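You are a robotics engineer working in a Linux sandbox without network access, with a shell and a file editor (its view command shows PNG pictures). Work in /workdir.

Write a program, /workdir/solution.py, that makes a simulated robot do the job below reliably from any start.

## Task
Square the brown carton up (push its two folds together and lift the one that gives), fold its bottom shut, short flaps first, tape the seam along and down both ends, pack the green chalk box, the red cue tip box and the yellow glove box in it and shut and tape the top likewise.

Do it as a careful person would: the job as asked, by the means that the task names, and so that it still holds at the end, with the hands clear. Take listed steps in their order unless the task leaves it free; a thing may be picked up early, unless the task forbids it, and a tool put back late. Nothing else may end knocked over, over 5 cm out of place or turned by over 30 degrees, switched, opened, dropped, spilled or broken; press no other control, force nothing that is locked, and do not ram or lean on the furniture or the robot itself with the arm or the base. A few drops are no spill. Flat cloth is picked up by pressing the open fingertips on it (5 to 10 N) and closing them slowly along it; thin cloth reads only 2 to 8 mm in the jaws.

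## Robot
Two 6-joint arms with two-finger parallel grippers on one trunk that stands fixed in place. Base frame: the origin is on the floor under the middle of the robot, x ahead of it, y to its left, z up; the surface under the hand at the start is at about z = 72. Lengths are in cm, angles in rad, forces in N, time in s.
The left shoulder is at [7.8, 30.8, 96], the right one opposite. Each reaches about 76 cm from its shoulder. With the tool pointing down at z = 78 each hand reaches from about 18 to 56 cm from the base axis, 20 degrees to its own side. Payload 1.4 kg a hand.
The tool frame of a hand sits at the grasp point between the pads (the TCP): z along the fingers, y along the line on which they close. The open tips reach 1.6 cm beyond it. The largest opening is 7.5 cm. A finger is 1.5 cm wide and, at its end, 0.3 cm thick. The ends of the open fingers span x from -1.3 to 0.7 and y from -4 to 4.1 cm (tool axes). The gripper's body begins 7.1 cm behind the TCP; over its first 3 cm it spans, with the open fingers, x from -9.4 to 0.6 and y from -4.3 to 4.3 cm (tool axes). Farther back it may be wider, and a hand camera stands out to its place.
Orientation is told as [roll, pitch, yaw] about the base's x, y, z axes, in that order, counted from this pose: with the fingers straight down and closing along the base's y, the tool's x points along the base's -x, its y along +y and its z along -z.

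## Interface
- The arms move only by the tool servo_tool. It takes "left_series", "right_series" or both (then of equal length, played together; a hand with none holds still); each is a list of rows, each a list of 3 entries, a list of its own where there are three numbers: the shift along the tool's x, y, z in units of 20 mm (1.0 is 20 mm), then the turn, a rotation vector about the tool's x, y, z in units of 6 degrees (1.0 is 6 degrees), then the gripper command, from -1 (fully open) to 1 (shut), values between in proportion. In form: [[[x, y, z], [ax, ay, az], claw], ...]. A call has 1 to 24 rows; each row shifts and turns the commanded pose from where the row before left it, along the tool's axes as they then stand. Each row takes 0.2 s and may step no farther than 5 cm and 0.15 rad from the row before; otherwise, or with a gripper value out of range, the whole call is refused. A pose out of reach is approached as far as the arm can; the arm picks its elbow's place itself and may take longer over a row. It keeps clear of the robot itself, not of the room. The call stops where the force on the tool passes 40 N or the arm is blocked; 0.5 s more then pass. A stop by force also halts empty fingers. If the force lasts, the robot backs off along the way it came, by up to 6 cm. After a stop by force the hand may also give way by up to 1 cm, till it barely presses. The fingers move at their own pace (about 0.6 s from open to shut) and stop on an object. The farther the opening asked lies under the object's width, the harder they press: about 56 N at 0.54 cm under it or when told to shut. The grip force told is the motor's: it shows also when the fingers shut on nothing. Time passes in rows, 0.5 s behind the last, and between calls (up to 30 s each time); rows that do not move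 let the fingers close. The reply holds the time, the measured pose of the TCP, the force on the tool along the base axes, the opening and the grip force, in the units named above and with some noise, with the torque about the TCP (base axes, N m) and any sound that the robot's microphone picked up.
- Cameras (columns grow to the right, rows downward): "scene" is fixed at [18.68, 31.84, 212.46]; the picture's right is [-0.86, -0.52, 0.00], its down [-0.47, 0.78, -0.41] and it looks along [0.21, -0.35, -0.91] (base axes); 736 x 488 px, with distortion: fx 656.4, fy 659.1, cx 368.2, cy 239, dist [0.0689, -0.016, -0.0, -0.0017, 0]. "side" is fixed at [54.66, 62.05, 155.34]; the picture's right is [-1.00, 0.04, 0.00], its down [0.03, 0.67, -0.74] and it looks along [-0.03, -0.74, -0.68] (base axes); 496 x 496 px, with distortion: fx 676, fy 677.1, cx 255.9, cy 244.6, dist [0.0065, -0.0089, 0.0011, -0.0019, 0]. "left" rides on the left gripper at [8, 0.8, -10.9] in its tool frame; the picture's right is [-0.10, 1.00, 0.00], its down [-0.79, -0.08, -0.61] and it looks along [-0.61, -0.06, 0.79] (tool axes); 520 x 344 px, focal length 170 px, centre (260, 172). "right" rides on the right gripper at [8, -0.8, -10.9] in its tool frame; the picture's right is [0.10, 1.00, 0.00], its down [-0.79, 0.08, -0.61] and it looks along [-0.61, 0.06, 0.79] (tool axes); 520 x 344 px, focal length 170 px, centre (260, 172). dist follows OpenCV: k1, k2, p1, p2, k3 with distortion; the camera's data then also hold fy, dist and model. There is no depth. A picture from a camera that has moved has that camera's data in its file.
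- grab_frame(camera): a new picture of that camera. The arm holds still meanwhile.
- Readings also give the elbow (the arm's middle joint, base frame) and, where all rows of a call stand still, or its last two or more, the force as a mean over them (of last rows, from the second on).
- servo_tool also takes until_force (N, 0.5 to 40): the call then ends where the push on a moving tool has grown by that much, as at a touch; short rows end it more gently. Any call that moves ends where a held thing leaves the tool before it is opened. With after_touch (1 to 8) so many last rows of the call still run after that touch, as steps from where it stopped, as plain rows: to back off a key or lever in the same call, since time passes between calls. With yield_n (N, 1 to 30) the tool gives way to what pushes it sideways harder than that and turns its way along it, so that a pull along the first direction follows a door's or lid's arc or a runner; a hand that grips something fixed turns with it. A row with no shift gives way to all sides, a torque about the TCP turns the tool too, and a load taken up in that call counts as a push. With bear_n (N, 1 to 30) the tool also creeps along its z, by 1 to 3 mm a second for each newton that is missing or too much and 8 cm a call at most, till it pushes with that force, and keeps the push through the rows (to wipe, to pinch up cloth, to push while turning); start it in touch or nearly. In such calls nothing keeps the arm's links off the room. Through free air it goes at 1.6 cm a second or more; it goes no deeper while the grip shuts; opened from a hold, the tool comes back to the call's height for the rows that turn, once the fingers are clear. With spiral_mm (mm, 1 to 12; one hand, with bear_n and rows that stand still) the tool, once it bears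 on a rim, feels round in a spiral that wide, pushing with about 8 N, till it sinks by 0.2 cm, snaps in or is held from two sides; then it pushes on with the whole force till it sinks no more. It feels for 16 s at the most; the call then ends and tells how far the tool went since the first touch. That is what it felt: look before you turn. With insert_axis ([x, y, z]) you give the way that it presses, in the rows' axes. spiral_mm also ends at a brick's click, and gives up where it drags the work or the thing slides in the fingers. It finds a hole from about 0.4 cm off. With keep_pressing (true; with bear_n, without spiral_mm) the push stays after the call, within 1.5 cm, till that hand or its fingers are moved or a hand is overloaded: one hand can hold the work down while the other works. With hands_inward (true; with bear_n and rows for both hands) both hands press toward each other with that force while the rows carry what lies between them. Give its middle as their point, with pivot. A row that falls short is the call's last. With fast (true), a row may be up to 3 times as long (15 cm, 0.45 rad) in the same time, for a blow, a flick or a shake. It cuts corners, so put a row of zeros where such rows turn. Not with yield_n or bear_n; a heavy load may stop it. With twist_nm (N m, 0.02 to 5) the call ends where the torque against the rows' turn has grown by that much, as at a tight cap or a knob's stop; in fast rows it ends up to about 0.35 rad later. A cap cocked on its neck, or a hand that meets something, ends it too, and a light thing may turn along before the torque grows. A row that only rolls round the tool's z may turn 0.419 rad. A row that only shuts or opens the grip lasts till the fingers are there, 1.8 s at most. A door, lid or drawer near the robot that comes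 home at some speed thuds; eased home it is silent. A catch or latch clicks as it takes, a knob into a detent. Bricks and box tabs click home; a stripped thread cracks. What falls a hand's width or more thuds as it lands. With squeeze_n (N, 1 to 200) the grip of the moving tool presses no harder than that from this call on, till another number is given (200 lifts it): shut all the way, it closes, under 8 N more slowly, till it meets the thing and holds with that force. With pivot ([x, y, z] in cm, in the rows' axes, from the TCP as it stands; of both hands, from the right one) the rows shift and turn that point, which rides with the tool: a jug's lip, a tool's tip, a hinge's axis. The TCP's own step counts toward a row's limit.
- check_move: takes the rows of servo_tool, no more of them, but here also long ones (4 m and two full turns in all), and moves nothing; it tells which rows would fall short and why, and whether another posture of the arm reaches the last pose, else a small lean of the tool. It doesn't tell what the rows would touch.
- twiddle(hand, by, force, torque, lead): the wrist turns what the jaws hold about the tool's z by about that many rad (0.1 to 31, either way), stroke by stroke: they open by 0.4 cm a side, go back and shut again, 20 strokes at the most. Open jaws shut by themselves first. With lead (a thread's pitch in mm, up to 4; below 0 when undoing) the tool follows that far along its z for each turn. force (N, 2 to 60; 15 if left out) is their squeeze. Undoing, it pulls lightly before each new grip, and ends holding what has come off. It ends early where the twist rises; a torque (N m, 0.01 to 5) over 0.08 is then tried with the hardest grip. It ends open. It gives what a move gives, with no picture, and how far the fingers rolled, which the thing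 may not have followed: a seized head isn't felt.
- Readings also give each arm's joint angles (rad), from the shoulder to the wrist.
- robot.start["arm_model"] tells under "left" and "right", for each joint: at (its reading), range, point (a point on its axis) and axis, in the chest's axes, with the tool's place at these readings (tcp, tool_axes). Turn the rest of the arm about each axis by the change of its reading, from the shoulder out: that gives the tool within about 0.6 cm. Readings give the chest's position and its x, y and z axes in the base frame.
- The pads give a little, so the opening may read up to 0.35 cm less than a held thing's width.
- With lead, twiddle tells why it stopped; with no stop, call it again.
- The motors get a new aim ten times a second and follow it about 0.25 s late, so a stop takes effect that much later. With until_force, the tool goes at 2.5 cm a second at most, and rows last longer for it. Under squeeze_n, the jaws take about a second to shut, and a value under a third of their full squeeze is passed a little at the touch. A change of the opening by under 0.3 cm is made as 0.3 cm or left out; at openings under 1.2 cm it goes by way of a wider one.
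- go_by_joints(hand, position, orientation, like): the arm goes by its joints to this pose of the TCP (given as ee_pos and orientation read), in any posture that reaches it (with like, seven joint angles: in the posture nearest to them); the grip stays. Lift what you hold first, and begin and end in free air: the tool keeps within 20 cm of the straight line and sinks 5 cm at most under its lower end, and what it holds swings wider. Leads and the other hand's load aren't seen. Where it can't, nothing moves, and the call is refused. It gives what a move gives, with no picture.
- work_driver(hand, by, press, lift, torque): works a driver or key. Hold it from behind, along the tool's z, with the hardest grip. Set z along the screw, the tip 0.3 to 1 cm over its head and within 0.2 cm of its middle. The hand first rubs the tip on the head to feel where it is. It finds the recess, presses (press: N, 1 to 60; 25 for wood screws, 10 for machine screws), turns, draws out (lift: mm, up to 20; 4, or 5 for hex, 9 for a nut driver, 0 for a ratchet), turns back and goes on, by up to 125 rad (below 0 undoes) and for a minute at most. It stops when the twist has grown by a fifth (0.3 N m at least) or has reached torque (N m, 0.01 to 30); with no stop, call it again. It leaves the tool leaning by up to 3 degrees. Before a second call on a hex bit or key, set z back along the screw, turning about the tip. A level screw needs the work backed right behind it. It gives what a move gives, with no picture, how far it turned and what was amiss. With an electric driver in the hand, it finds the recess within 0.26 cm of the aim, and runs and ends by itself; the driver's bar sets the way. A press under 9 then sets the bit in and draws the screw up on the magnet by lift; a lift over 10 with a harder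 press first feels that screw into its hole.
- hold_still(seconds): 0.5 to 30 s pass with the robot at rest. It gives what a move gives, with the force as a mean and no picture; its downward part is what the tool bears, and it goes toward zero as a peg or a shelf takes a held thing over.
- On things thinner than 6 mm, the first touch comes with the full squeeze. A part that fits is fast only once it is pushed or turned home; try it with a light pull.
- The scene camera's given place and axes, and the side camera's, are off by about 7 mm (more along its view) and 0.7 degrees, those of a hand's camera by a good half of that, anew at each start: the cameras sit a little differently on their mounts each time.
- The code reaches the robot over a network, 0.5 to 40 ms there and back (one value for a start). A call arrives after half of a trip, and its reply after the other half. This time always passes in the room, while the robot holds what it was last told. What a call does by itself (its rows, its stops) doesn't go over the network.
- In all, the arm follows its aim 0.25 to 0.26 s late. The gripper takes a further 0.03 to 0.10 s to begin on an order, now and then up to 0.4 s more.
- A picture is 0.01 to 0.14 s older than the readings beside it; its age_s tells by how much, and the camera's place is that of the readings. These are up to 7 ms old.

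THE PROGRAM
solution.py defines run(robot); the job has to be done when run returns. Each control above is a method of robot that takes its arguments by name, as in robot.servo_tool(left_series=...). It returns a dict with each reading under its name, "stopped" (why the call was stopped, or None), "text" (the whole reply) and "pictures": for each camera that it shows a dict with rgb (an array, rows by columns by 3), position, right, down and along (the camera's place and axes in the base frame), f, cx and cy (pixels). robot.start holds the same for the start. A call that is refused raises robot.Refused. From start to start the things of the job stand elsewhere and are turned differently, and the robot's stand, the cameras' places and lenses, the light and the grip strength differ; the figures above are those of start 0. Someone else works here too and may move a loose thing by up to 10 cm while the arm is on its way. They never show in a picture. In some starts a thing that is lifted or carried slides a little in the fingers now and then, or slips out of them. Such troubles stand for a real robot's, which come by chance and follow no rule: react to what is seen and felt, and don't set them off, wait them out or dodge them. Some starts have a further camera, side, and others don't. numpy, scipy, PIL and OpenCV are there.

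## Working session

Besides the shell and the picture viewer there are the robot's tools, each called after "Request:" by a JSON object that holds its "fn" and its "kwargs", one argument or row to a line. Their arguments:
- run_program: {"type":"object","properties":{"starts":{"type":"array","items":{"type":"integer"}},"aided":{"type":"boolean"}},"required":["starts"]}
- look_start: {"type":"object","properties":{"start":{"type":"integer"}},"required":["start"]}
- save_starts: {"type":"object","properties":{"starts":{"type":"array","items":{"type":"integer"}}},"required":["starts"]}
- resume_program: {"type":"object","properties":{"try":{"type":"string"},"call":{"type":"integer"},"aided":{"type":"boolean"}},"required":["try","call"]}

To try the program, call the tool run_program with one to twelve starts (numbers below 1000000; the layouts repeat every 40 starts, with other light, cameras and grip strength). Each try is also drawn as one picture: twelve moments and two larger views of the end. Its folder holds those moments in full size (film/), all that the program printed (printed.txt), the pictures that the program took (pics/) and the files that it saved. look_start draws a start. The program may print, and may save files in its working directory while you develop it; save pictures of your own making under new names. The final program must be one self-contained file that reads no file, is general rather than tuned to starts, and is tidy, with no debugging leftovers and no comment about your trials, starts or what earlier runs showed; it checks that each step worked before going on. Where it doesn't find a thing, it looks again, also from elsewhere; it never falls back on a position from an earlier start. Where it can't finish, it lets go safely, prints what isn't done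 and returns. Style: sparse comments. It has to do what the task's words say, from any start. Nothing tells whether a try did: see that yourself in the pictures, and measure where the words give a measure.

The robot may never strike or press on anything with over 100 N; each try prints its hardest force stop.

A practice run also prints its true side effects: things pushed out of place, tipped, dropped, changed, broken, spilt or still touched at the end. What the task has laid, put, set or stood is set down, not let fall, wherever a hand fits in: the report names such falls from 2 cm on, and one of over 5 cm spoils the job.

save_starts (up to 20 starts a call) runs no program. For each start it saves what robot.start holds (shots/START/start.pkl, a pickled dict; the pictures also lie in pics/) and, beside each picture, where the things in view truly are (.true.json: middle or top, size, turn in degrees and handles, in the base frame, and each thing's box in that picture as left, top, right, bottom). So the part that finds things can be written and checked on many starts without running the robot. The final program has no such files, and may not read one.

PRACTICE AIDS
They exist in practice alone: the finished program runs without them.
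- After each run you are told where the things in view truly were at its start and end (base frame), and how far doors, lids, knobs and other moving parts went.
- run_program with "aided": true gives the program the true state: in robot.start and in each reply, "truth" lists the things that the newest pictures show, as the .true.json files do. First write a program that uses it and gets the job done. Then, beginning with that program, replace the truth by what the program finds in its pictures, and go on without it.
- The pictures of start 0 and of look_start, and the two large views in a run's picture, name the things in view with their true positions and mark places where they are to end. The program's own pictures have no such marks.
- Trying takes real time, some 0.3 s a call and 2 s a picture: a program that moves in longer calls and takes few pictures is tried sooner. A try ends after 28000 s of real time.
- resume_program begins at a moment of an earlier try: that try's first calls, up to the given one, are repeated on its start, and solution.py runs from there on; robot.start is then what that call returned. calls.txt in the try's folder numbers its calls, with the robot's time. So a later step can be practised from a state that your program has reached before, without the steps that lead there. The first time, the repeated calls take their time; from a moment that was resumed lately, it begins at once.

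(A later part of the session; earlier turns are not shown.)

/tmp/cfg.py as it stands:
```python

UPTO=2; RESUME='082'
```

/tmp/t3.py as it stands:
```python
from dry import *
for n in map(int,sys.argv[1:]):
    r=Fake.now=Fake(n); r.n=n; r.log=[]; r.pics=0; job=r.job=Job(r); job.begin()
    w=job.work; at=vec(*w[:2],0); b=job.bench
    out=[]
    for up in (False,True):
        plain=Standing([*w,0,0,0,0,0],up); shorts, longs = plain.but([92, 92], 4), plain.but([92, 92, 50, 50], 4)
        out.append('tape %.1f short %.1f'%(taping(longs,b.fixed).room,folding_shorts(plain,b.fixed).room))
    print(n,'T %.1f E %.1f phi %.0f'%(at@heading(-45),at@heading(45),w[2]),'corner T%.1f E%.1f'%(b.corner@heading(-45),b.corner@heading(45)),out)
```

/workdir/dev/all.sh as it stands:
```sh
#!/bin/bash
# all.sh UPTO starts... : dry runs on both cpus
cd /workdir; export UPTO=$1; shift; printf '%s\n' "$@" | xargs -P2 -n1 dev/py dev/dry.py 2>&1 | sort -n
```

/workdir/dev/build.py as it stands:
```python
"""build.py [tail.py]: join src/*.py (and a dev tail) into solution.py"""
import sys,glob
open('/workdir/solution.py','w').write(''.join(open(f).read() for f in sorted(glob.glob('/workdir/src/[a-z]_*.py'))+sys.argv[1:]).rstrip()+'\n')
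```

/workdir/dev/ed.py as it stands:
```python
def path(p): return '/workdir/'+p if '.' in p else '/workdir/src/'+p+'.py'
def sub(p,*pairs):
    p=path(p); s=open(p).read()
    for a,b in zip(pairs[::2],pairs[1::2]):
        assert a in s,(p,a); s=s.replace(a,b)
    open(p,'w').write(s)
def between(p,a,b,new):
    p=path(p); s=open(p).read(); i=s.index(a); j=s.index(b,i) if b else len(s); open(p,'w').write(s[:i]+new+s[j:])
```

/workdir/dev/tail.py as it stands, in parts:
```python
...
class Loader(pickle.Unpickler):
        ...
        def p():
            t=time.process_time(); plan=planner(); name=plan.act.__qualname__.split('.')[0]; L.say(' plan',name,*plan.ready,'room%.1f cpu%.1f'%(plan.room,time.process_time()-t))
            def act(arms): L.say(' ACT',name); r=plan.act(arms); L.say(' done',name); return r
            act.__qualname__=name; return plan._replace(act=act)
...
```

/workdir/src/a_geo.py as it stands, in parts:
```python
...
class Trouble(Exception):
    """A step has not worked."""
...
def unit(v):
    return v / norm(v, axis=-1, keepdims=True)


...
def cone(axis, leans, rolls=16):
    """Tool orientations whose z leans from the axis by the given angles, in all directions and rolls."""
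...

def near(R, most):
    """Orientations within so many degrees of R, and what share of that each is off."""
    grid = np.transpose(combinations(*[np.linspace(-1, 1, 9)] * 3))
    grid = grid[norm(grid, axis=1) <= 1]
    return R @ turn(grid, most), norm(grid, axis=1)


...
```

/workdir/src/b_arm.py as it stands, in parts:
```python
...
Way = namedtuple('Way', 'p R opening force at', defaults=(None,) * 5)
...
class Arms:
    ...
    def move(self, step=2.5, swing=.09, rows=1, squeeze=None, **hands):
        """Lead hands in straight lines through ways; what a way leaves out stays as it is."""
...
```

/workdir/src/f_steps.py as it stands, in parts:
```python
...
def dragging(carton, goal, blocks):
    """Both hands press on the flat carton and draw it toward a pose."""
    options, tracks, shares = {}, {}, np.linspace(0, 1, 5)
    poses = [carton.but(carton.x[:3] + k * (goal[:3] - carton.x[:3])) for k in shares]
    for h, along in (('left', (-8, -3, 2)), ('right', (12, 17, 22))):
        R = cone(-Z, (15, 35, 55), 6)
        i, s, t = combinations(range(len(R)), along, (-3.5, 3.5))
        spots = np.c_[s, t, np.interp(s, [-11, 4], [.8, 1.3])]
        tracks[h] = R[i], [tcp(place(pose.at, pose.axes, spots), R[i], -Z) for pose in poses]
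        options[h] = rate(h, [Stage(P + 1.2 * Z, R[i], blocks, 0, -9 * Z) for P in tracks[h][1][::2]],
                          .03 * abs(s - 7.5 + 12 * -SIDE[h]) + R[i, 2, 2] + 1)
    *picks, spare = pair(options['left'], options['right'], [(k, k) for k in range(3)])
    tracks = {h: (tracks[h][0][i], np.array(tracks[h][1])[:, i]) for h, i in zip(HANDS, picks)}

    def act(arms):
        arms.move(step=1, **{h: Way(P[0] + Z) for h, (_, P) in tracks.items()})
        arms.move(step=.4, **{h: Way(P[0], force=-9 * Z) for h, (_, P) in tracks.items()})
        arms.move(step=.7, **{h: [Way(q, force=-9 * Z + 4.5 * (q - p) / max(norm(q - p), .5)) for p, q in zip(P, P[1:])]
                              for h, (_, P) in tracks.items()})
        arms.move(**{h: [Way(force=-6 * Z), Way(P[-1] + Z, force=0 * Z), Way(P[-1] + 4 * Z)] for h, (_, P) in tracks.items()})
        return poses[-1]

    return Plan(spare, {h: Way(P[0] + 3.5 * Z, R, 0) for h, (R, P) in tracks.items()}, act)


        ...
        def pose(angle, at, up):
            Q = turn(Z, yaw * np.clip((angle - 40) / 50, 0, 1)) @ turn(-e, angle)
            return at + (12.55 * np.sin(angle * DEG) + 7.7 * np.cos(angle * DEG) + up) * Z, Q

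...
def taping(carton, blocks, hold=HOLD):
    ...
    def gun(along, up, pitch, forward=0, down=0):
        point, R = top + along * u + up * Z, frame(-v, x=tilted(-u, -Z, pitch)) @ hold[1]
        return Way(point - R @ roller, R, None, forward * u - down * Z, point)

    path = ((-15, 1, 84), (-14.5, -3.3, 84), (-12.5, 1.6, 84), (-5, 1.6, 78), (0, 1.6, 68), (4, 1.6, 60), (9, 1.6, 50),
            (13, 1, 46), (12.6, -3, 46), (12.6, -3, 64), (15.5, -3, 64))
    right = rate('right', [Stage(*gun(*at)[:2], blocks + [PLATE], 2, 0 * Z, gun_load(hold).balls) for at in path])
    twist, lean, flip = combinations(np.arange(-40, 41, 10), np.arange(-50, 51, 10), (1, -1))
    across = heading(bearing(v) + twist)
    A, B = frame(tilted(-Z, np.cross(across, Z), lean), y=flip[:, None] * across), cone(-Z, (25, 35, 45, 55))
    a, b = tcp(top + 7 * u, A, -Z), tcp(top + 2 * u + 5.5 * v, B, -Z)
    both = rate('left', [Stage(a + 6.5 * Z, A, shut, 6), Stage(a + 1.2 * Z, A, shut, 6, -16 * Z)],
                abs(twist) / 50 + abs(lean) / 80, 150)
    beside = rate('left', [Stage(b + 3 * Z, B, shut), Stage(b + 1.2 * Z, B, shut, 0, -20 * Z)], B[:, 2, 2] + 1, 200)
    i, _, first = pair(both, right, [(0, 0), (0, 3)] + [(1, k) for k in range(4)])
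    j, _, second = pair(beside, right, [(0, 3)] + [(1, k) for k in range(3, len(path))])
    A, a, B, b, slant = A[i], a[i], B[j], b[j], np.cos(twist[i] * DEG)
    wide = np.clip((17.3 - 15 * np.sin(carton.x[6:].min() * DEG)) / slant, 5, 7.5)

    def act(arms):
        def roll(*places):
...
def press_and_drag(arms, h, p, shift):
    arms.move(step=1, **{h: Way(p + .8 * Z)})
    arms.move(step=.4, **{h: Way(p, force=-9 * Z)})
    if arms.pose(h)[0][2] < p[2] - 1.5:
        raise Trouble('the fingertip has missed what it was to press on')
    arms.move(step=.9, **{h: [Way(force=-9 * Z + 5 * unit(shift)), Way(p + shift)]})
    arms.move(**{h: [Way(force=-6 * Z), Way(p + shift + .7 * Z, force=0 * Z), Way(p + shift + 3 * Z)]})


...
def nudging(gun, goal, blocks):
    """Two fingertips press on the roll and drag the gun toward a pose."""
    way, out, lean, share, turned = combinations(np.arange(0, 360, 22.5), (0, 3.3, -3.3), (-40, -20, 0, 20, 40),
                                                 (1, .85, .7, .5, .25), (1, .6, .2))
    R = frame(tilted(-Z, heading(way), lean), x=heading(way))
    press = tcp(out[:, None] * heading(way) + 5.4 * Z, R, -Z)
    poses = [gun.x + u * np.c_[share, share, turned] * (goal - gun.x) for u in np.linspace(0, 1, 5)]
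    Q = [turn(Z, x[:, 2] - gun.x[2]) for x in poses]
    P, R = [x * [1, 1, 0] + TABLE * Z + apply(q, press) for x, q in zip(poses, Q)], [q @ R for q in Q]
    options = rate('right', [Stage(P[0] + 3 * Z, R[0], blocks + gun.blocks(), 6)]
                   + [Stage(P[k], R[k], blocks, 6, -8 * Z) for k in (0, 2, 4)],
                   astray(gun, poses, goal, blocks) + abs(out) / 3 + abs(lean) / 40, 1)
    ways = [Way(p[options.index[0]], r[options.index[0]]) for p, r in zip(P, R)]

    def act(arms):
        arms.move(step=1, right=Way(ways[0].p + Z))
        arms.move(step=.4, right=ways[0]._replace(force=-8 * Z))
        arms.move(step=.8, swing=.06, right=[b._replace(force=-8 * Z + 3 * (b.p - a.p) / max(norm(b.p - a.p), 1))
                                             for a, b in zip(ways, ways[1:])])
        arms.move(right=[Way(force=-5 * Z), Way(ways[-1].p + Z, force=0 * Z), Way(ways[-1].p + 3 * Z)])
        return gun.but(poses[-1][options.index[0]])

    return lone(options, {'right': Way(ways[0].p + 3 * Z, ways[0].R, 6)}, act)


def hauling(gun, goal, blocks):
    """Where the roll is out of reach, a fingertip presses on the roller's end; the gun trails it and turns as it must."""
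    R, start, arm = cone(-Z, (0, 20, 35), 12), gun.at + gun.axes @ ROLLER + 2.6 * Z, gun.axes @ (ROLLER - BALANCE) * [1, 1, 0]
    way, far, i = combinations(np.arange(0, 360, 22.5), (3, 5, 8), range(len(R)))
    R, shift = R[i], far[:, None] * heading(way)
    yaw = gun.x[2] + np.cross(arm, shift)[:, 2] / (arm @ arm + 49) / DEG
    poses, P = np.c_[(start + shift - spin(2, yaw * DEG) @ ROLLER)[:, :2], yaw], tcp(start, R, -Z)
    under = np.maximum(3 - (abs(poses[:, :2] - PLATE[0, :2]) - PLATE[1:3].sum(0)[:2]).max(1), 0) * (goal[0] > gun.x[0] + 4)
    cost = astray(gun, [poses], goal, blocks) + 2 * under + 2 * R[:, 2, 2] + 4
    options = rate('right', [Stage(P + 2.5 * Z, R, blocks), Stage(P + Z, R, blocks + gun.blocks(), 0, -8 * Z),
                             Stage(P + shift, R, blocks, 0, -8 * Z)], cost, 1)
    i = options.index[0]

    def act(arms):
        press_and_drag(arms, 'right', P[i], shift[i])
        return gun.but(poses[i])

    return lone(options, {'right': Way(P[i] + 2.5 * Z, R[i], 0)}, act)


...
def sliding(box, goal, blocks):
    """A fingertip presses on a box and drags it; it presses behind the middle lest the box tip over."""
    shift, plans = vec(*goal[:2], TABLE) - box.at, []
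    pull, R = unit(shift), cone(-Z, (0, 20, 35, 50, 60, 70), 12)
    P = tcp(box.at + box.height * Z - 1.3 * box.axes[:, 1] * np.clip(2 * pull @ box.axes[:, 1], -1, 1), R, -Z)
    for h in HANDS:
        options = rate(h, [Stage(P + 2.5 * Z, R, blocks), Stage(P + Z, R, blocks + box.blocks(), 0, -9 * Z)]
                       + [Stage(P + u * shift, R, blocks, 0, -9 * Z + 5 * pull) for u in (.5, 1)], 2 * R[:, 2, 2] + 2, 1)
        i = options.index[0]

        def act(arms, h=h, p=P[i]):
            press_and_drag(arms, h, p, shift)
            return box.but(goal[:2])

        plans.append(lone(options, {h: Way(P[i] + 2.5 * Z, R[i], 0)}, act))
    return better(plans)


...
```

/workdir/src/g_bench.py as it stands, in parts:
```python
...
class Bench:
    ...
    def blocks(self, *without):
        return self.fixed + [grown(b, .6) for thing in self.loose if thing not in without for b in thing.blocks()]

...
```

```bash
cd /workdir; dev/py - <<'E'
from ed import *
sub('a_geo','''def near(R, most):''','''def tacky(R):
    """Those orientations in which a fingertip bears down with its pad; leaning onto its straight edge, it slides."""
    return R[R[:, 2, 0] > -.45]


def near(R, most):''')
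sub('f_steps',"R = cone(-Z, (15, 35, 55), 6)","R = tacky(cone(-Z, (15, 35, 55), 8))",
"y=flip[:, None] * across), cone(-Z, (25, 35, 45, 55))","y=flip[:, None] * across), tacky(cone(-Z, (25, 35, 45, 55)))",
"abs(twist) / 50 + abs(lean) / 80, 150)","abs(twist) / 50 + abs(lean) / 80 + (A[:, 2, 0] < -.55), 150)",
"""    arms.move(step=.4, **{h: Way(p, force=-9 * Z)})
    if arms.pose(h)[0][2] < p[2] - 1.5:
        raise Trouble('the fingertip has missed what it was to press on')
    arms.move(step=.9, **{h: [Way(force=-9 * Z + 5 * unit(shift)), Way(p + shift)]})
    arms.move(**{h: [Way(force=-6 * Z),""","""    arms.move(step=.4, **{h: Way(p, force=-3 * Z)})
    if arms.pose(h)[0][2] < p[2] - 1.3:
        raise Trouble('the fingertip has missed what it was to press on')
    arms.move(step=.9, **{h: [Way(force=-7 * Z), Way(force=-7 * Z + 3 * unit(shift)), Way(p + shift)]})
    arms.move(**{h: [Way(force=-5 * Z),""",
"(0, 3.3, -3.3), (-40, -20, 0, 20, 40),","(0, 3.3, -3.3), (-24, -12, 0, 20, 40),",
"cone(-Z, (0, 20, 35), 12), gun.at","tacky(cone(-Z, (0, 20, 35), 12)), gun.at",
"pull, R = unit(shift), cone(-Z, (0, 20, 35, 50, 60, 70), 12)","pull, R = unit(shift), tacky(cone(-Z, (0, 20, 35, 50, 60, 70), 16))",
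"blocks + box.blocks(), 0, -9 * Z)]","blocks + box.blocks(), 0, -7 * Z)]","-9 * Z + 5 * pull)","-7 * Z + 3 * pull)")
E
(dev/all.sh 99 $(seq 0 39) > /tmp/dry2.txt 2>&1 &); dev/py /tmp/t3.py 11 3 | cut -c1-150; cat dev/tail.py; cat dev/mk.sh
```

```text
11 T 36.0 E 22.8 phi 140 corner T15.0 E53.0 ['tape 1.8 short 2.2', 'tape 1.8 short 3.0']
3 T 25.0 E 32.5 phi 150 corner T12.2 E48.2 ['tape 1.0 short 0.9', 'tape 1.0 short 1.9']


# ================================================================ dev tail: trace, truth comparison, checkpoints
import pickle,time,os,glob,traceback
np.set_printoptions(precision=1,suppress=True,linewidth=200)
GL=globals()
def fm(x): return '['+' '.join('%.1f'%v for v in np.ravel(x))+']'
class Logged:
    def __init__(s,r):
        s.r=r; s.start=r.start; s.Refused=r.Refused; s.n=0; s.t=r.start.get('t',0); s.f=open('log.pkl','wb'); s.tr=open('trace.txt','w'); s.T={}; s.see(r.start); s.shots=[]
    def say(s,*a): print('%4d %5.0f'%(s.n,s.t),*a,file=s.tr,flush=True)
    def see(s,r):
        t=r.get('truth') or []
        for o in (t['things'] if isinstance(t,dict) else t): s.T[o['name']]=dict(o,call=s.n)
    def dump(s,*a): pickle.dump(a,s.f); s.f.flush()
    def __getattr__(s,name):
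        def call(**k):
            r=getattr(s.r,name)(**k); s.n+=1; s.see(r); s.t=r.get('t',s.t)
            s.dump(s.n,name,k,{a:b for a,b in r.items() if a not in('pictures','truth','text')})
            odd=[(key,v) for key,v in r.items() if 'out of reach' in key or key in('stopped','heard') and v]
            if odd: s.say('     !',str(odd)[:260])
            return r
        return call
def true_x(thing,T):
    if isinstance(thing,Box):
        o=[v for k,v in T.items() if k.startswith(thing.paint) and k.endswith('box') and k.split()[1] in('chalk','cue','glove')][0]
        return vec(*o['centre'][:2],thing.x[2]+wrap(o['yaw']-thing.x[2],180)),'z%.1f tilt%d'%(o['centre'][2]-72,o['tilt']),o['call']
    if isinstance(thing,Gun):
        g=T['red tape gun']; return vec(*(vec(*g['centre'])+spin(2,g['yaw']*DEG)@[3.75,.85,0])[:2],g['yaw']),'z%.1f tilt%d'%(g['centre'][2]-72,g['tilt']),g['call']
    f,b=T['brown carton'],T['brown carton back wall']; now=180-b['now']
    if isinstance(thing,Lying): return vec(*f['centre'][:2],f['yaw'],now),'tilt%d'%f['tilt'],min(f['call'],b['call'])
    m=(vec(*f['centre'])+b['centre'])/2; phi=thing.x[2]+wrap(f['yaw']-thing.x[2],180); w=vec(*f['centre'])-b['centre']; w*=np.sign(w@heading(phi-90)); a=[np.nan]*4
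    for k,o in T.items():
        if k.endswith(('top' if thing.upright else 'bottom')+' flap'):
            d=vec(*o['pivot'])-m
            a[(0 if d@heading(phi)>0 else 1) if k.split()[2] in('left','right') else (2 if d@heading(phi-90)>0 else 3)]=o['now']
    return vec(*m[:2],phi,wrap(bearing(w)-phi+90),*a),'z%.1f tilt%d'%(m[2]-72,f['tilt']),min(f['call'],b['call'])
def versus(L,thing):
    try: x,more,call=true_x(thing,L.T); return 'err %s %s%s'%(fm(thing.x-x),more,' (old %d)'%call if call<L.n-3 else '')
    except Exception as e: return ''
class Saver(pickle.Pickler):
    def persistent_id(s,o):
        if isinstance(o,type) and GL.get(o.__name__) is o and o.__module__==Job.__module__: return o.__name__
        if isinstance(o,Logged): return 'robot'
class Loader(pickle.Unpickler):
    def persistent_load(s,k): return s.robot if k=='robot' else GL[k]
def instrument(L,job):
    def wrapm(cls,name,f): old=getattr(cls,name); setattr(cls,name,lambda *a,**k:f(old,*a,**k))
    def shoot(old,e,cam):
        v=old(e,cam); v.n=L.n; L.dump(L.n,'view',dict(v.__dict__,rgb=cv2.imencode('.png',v.rgb)[1]),None); return v
    wrapm(Eyes,'shoot',shoot)
    def play(old,a,*x,**k):
        try: return old(a,*x,**k)
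        finally: L.dump(L.n,'state',{h:(a.aim[h],a.sent[h],a.drag[h],a.wrench[h],a.angles(h),a.load[h].weight) for h in x[0]},None)
    wrapm(Arms,'play',play)
    fits=[]; oldfit=GL['fit']
    def newfit(*a,**k): r=oldfit(*a,**k); fits.append(r); return r
    GL['fit']=newfit
    def glance(old,b,thing,*a,**k):
        fits.clear(); before=thing.x.copy(); t=time.process_time(); r=old(b,thing,*a,**k)
        L.say('  see',thing.name,'None' if r is None else 'off%.1f'%r,fm(thing.x),versus(L,thing),*('f%.2f/%.1f'%(f.fill,f.seen) for f in (fits if len(fits)<3 else [fits[0],fits[-1]])),'cpu%.1f'%(time.process_time()-t))
        L.dump(L.n,'glance',dict(cls=type(thing).__name__,d=dict(thing.__dict__),before=before,args=a,blocks=b.blocks(thing),white=b.white,T=L.T,OFFSET=dict(OFFSET),SHIFT=dict(SHIFT)),r); return r
    wrapm(Bench,'glance',glance)
    def find(old,b,thing,*a):
        fits.clear(); r=old(b,thing,*a); L.say('  find',thing.name,fm(thing.x),versus(L,thing),'f%.2f/%.1f'%fits[-1][1:3] if fits else ''); return r
    wrapm(Bench,'find',find)
    def perform(old,j,thing,planner):
        def p():
            t=time.process_time(); plan=planner(); name=plan.act.__qualname__.split('.')[0]; L.say(' plan',name,*plan.ready,'room%.1f cpu%.1f'%(plan.room,time.process_time()-t))
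            def act(arms): L.say(' ACT',name); r=plan.act(arms); L.say(' done',name); return r
            act.__qualname__=name; return plan._replace(act=act)
        return old(j,thing,p)
    wrapm(Job,'perform',perform)
    def until(old,j,done,act,*a,**k):
        def act2():
            L.mark()
            try: return act()
            except Trouble as e: L.say(' TROUBLE',e,'@',' < '.join('%s:%d'%(f.name,f.lineno) for f in traceback.extract_tb(e.__traceback__)[::-1] if f.name not in('<lambda>','act2'))[:150]); raise
        return old(j,done,act2,*a,**k)
    wrapm(Job,'until',until)
    def mark():
        with open('ck%04d.pkl'%L.n,'wb') as f: Saver(f).dump(dict(job=job,step=L.step,n=L.n,t=L.t,T=L.T,OFFSET=dict(OFFSET),SHIFT=dict(SHIFT)))
    L.mark=mark
def run(robot):
    L=Logged(robot); L.step=0
    if robot.start.get('t',0)>1:
        def same(f):
            u=Loader(open(f,'rb')); u.robot=L; d=u.load(); return d if abs(d['t']-robot.start['t'])<.3 else None
        d=next(filter(None,map(same,sorted(glob.glob('/workdir/runs/%s_start%s/ck*.pkl'%(RESUME,os.getcwd().split('start')[-1]))))))
        job=d['job']; L.step=d['step']; L.n=d['n']; L.T={**d['T'],**L.T}; OFFSET.update(d['OFFSET']); SHIFT.update(d['SHIFT'])
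    else: job=Job(L)
    instrument(L,job); steps=job.steps(); GL['L']=L
    for i,(name,step) in list(enumerate(steps))[L.step:UPTO]:
        L.step=i; L.say('STEP',i,name); L.mark()
        try: step()
        except Trouble as e:
            L.say('STOPPED',e); print('STOPPED',name,':',str(e)[:150],'t%.0f'%L.t); job.arms.let_go(); return
        except Exception:
            L.say('CRASH',traceback.format_exc()); print('CRASH',name,traceback.format_exc()[-300:]); return
        if i==0: L.say('  corner',fm(job.bench.corner),fm([bearing(job.bench.inward[0])]),'offsets',*(fm(OFFSET[h]/DEG) for h in HANDS),'fixed',len(job.bench.fixed))
    L.step+=1; L.mark(); L.say('END'); print('END t%.0f'%L.t)
#!/bin/bash
# mk.sh [UPTO] [RESUME run] : build solution.py with the dev tail
cd /workdir; echo -e "\nUPTO=${1:-99}; RESUME='${2:-}'" > /tmp/cfg.py; python3 dev/build.py dev/tail.py /tmp/cfg.py "${@:3}"; python3 -m py_compile solution.py
```

```bash
cd /workdir; dev/mk.sh 99; cat dev/tr.sh
```

```text
#!/bin/bash
# tr.sh RUN [from call] [pattern to drop]: condensed trace
cd /workdir; for d in runs/$1*; do echo "== $d"; awk -v n=${2:-53} '$1+0>=n' $d/trace.txt | grep -v "  find\| done \| ACT ${3:-\|  see}" | sed 's/ cpu[0-9.]*//; s/hand out of reach, approached as far as the arm can/OOR/; s/; the commanded pose is now the measured one//; s/ @ .*//; s/the arm would meet//; s/  */ /g' | cut -c1-150; done
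```

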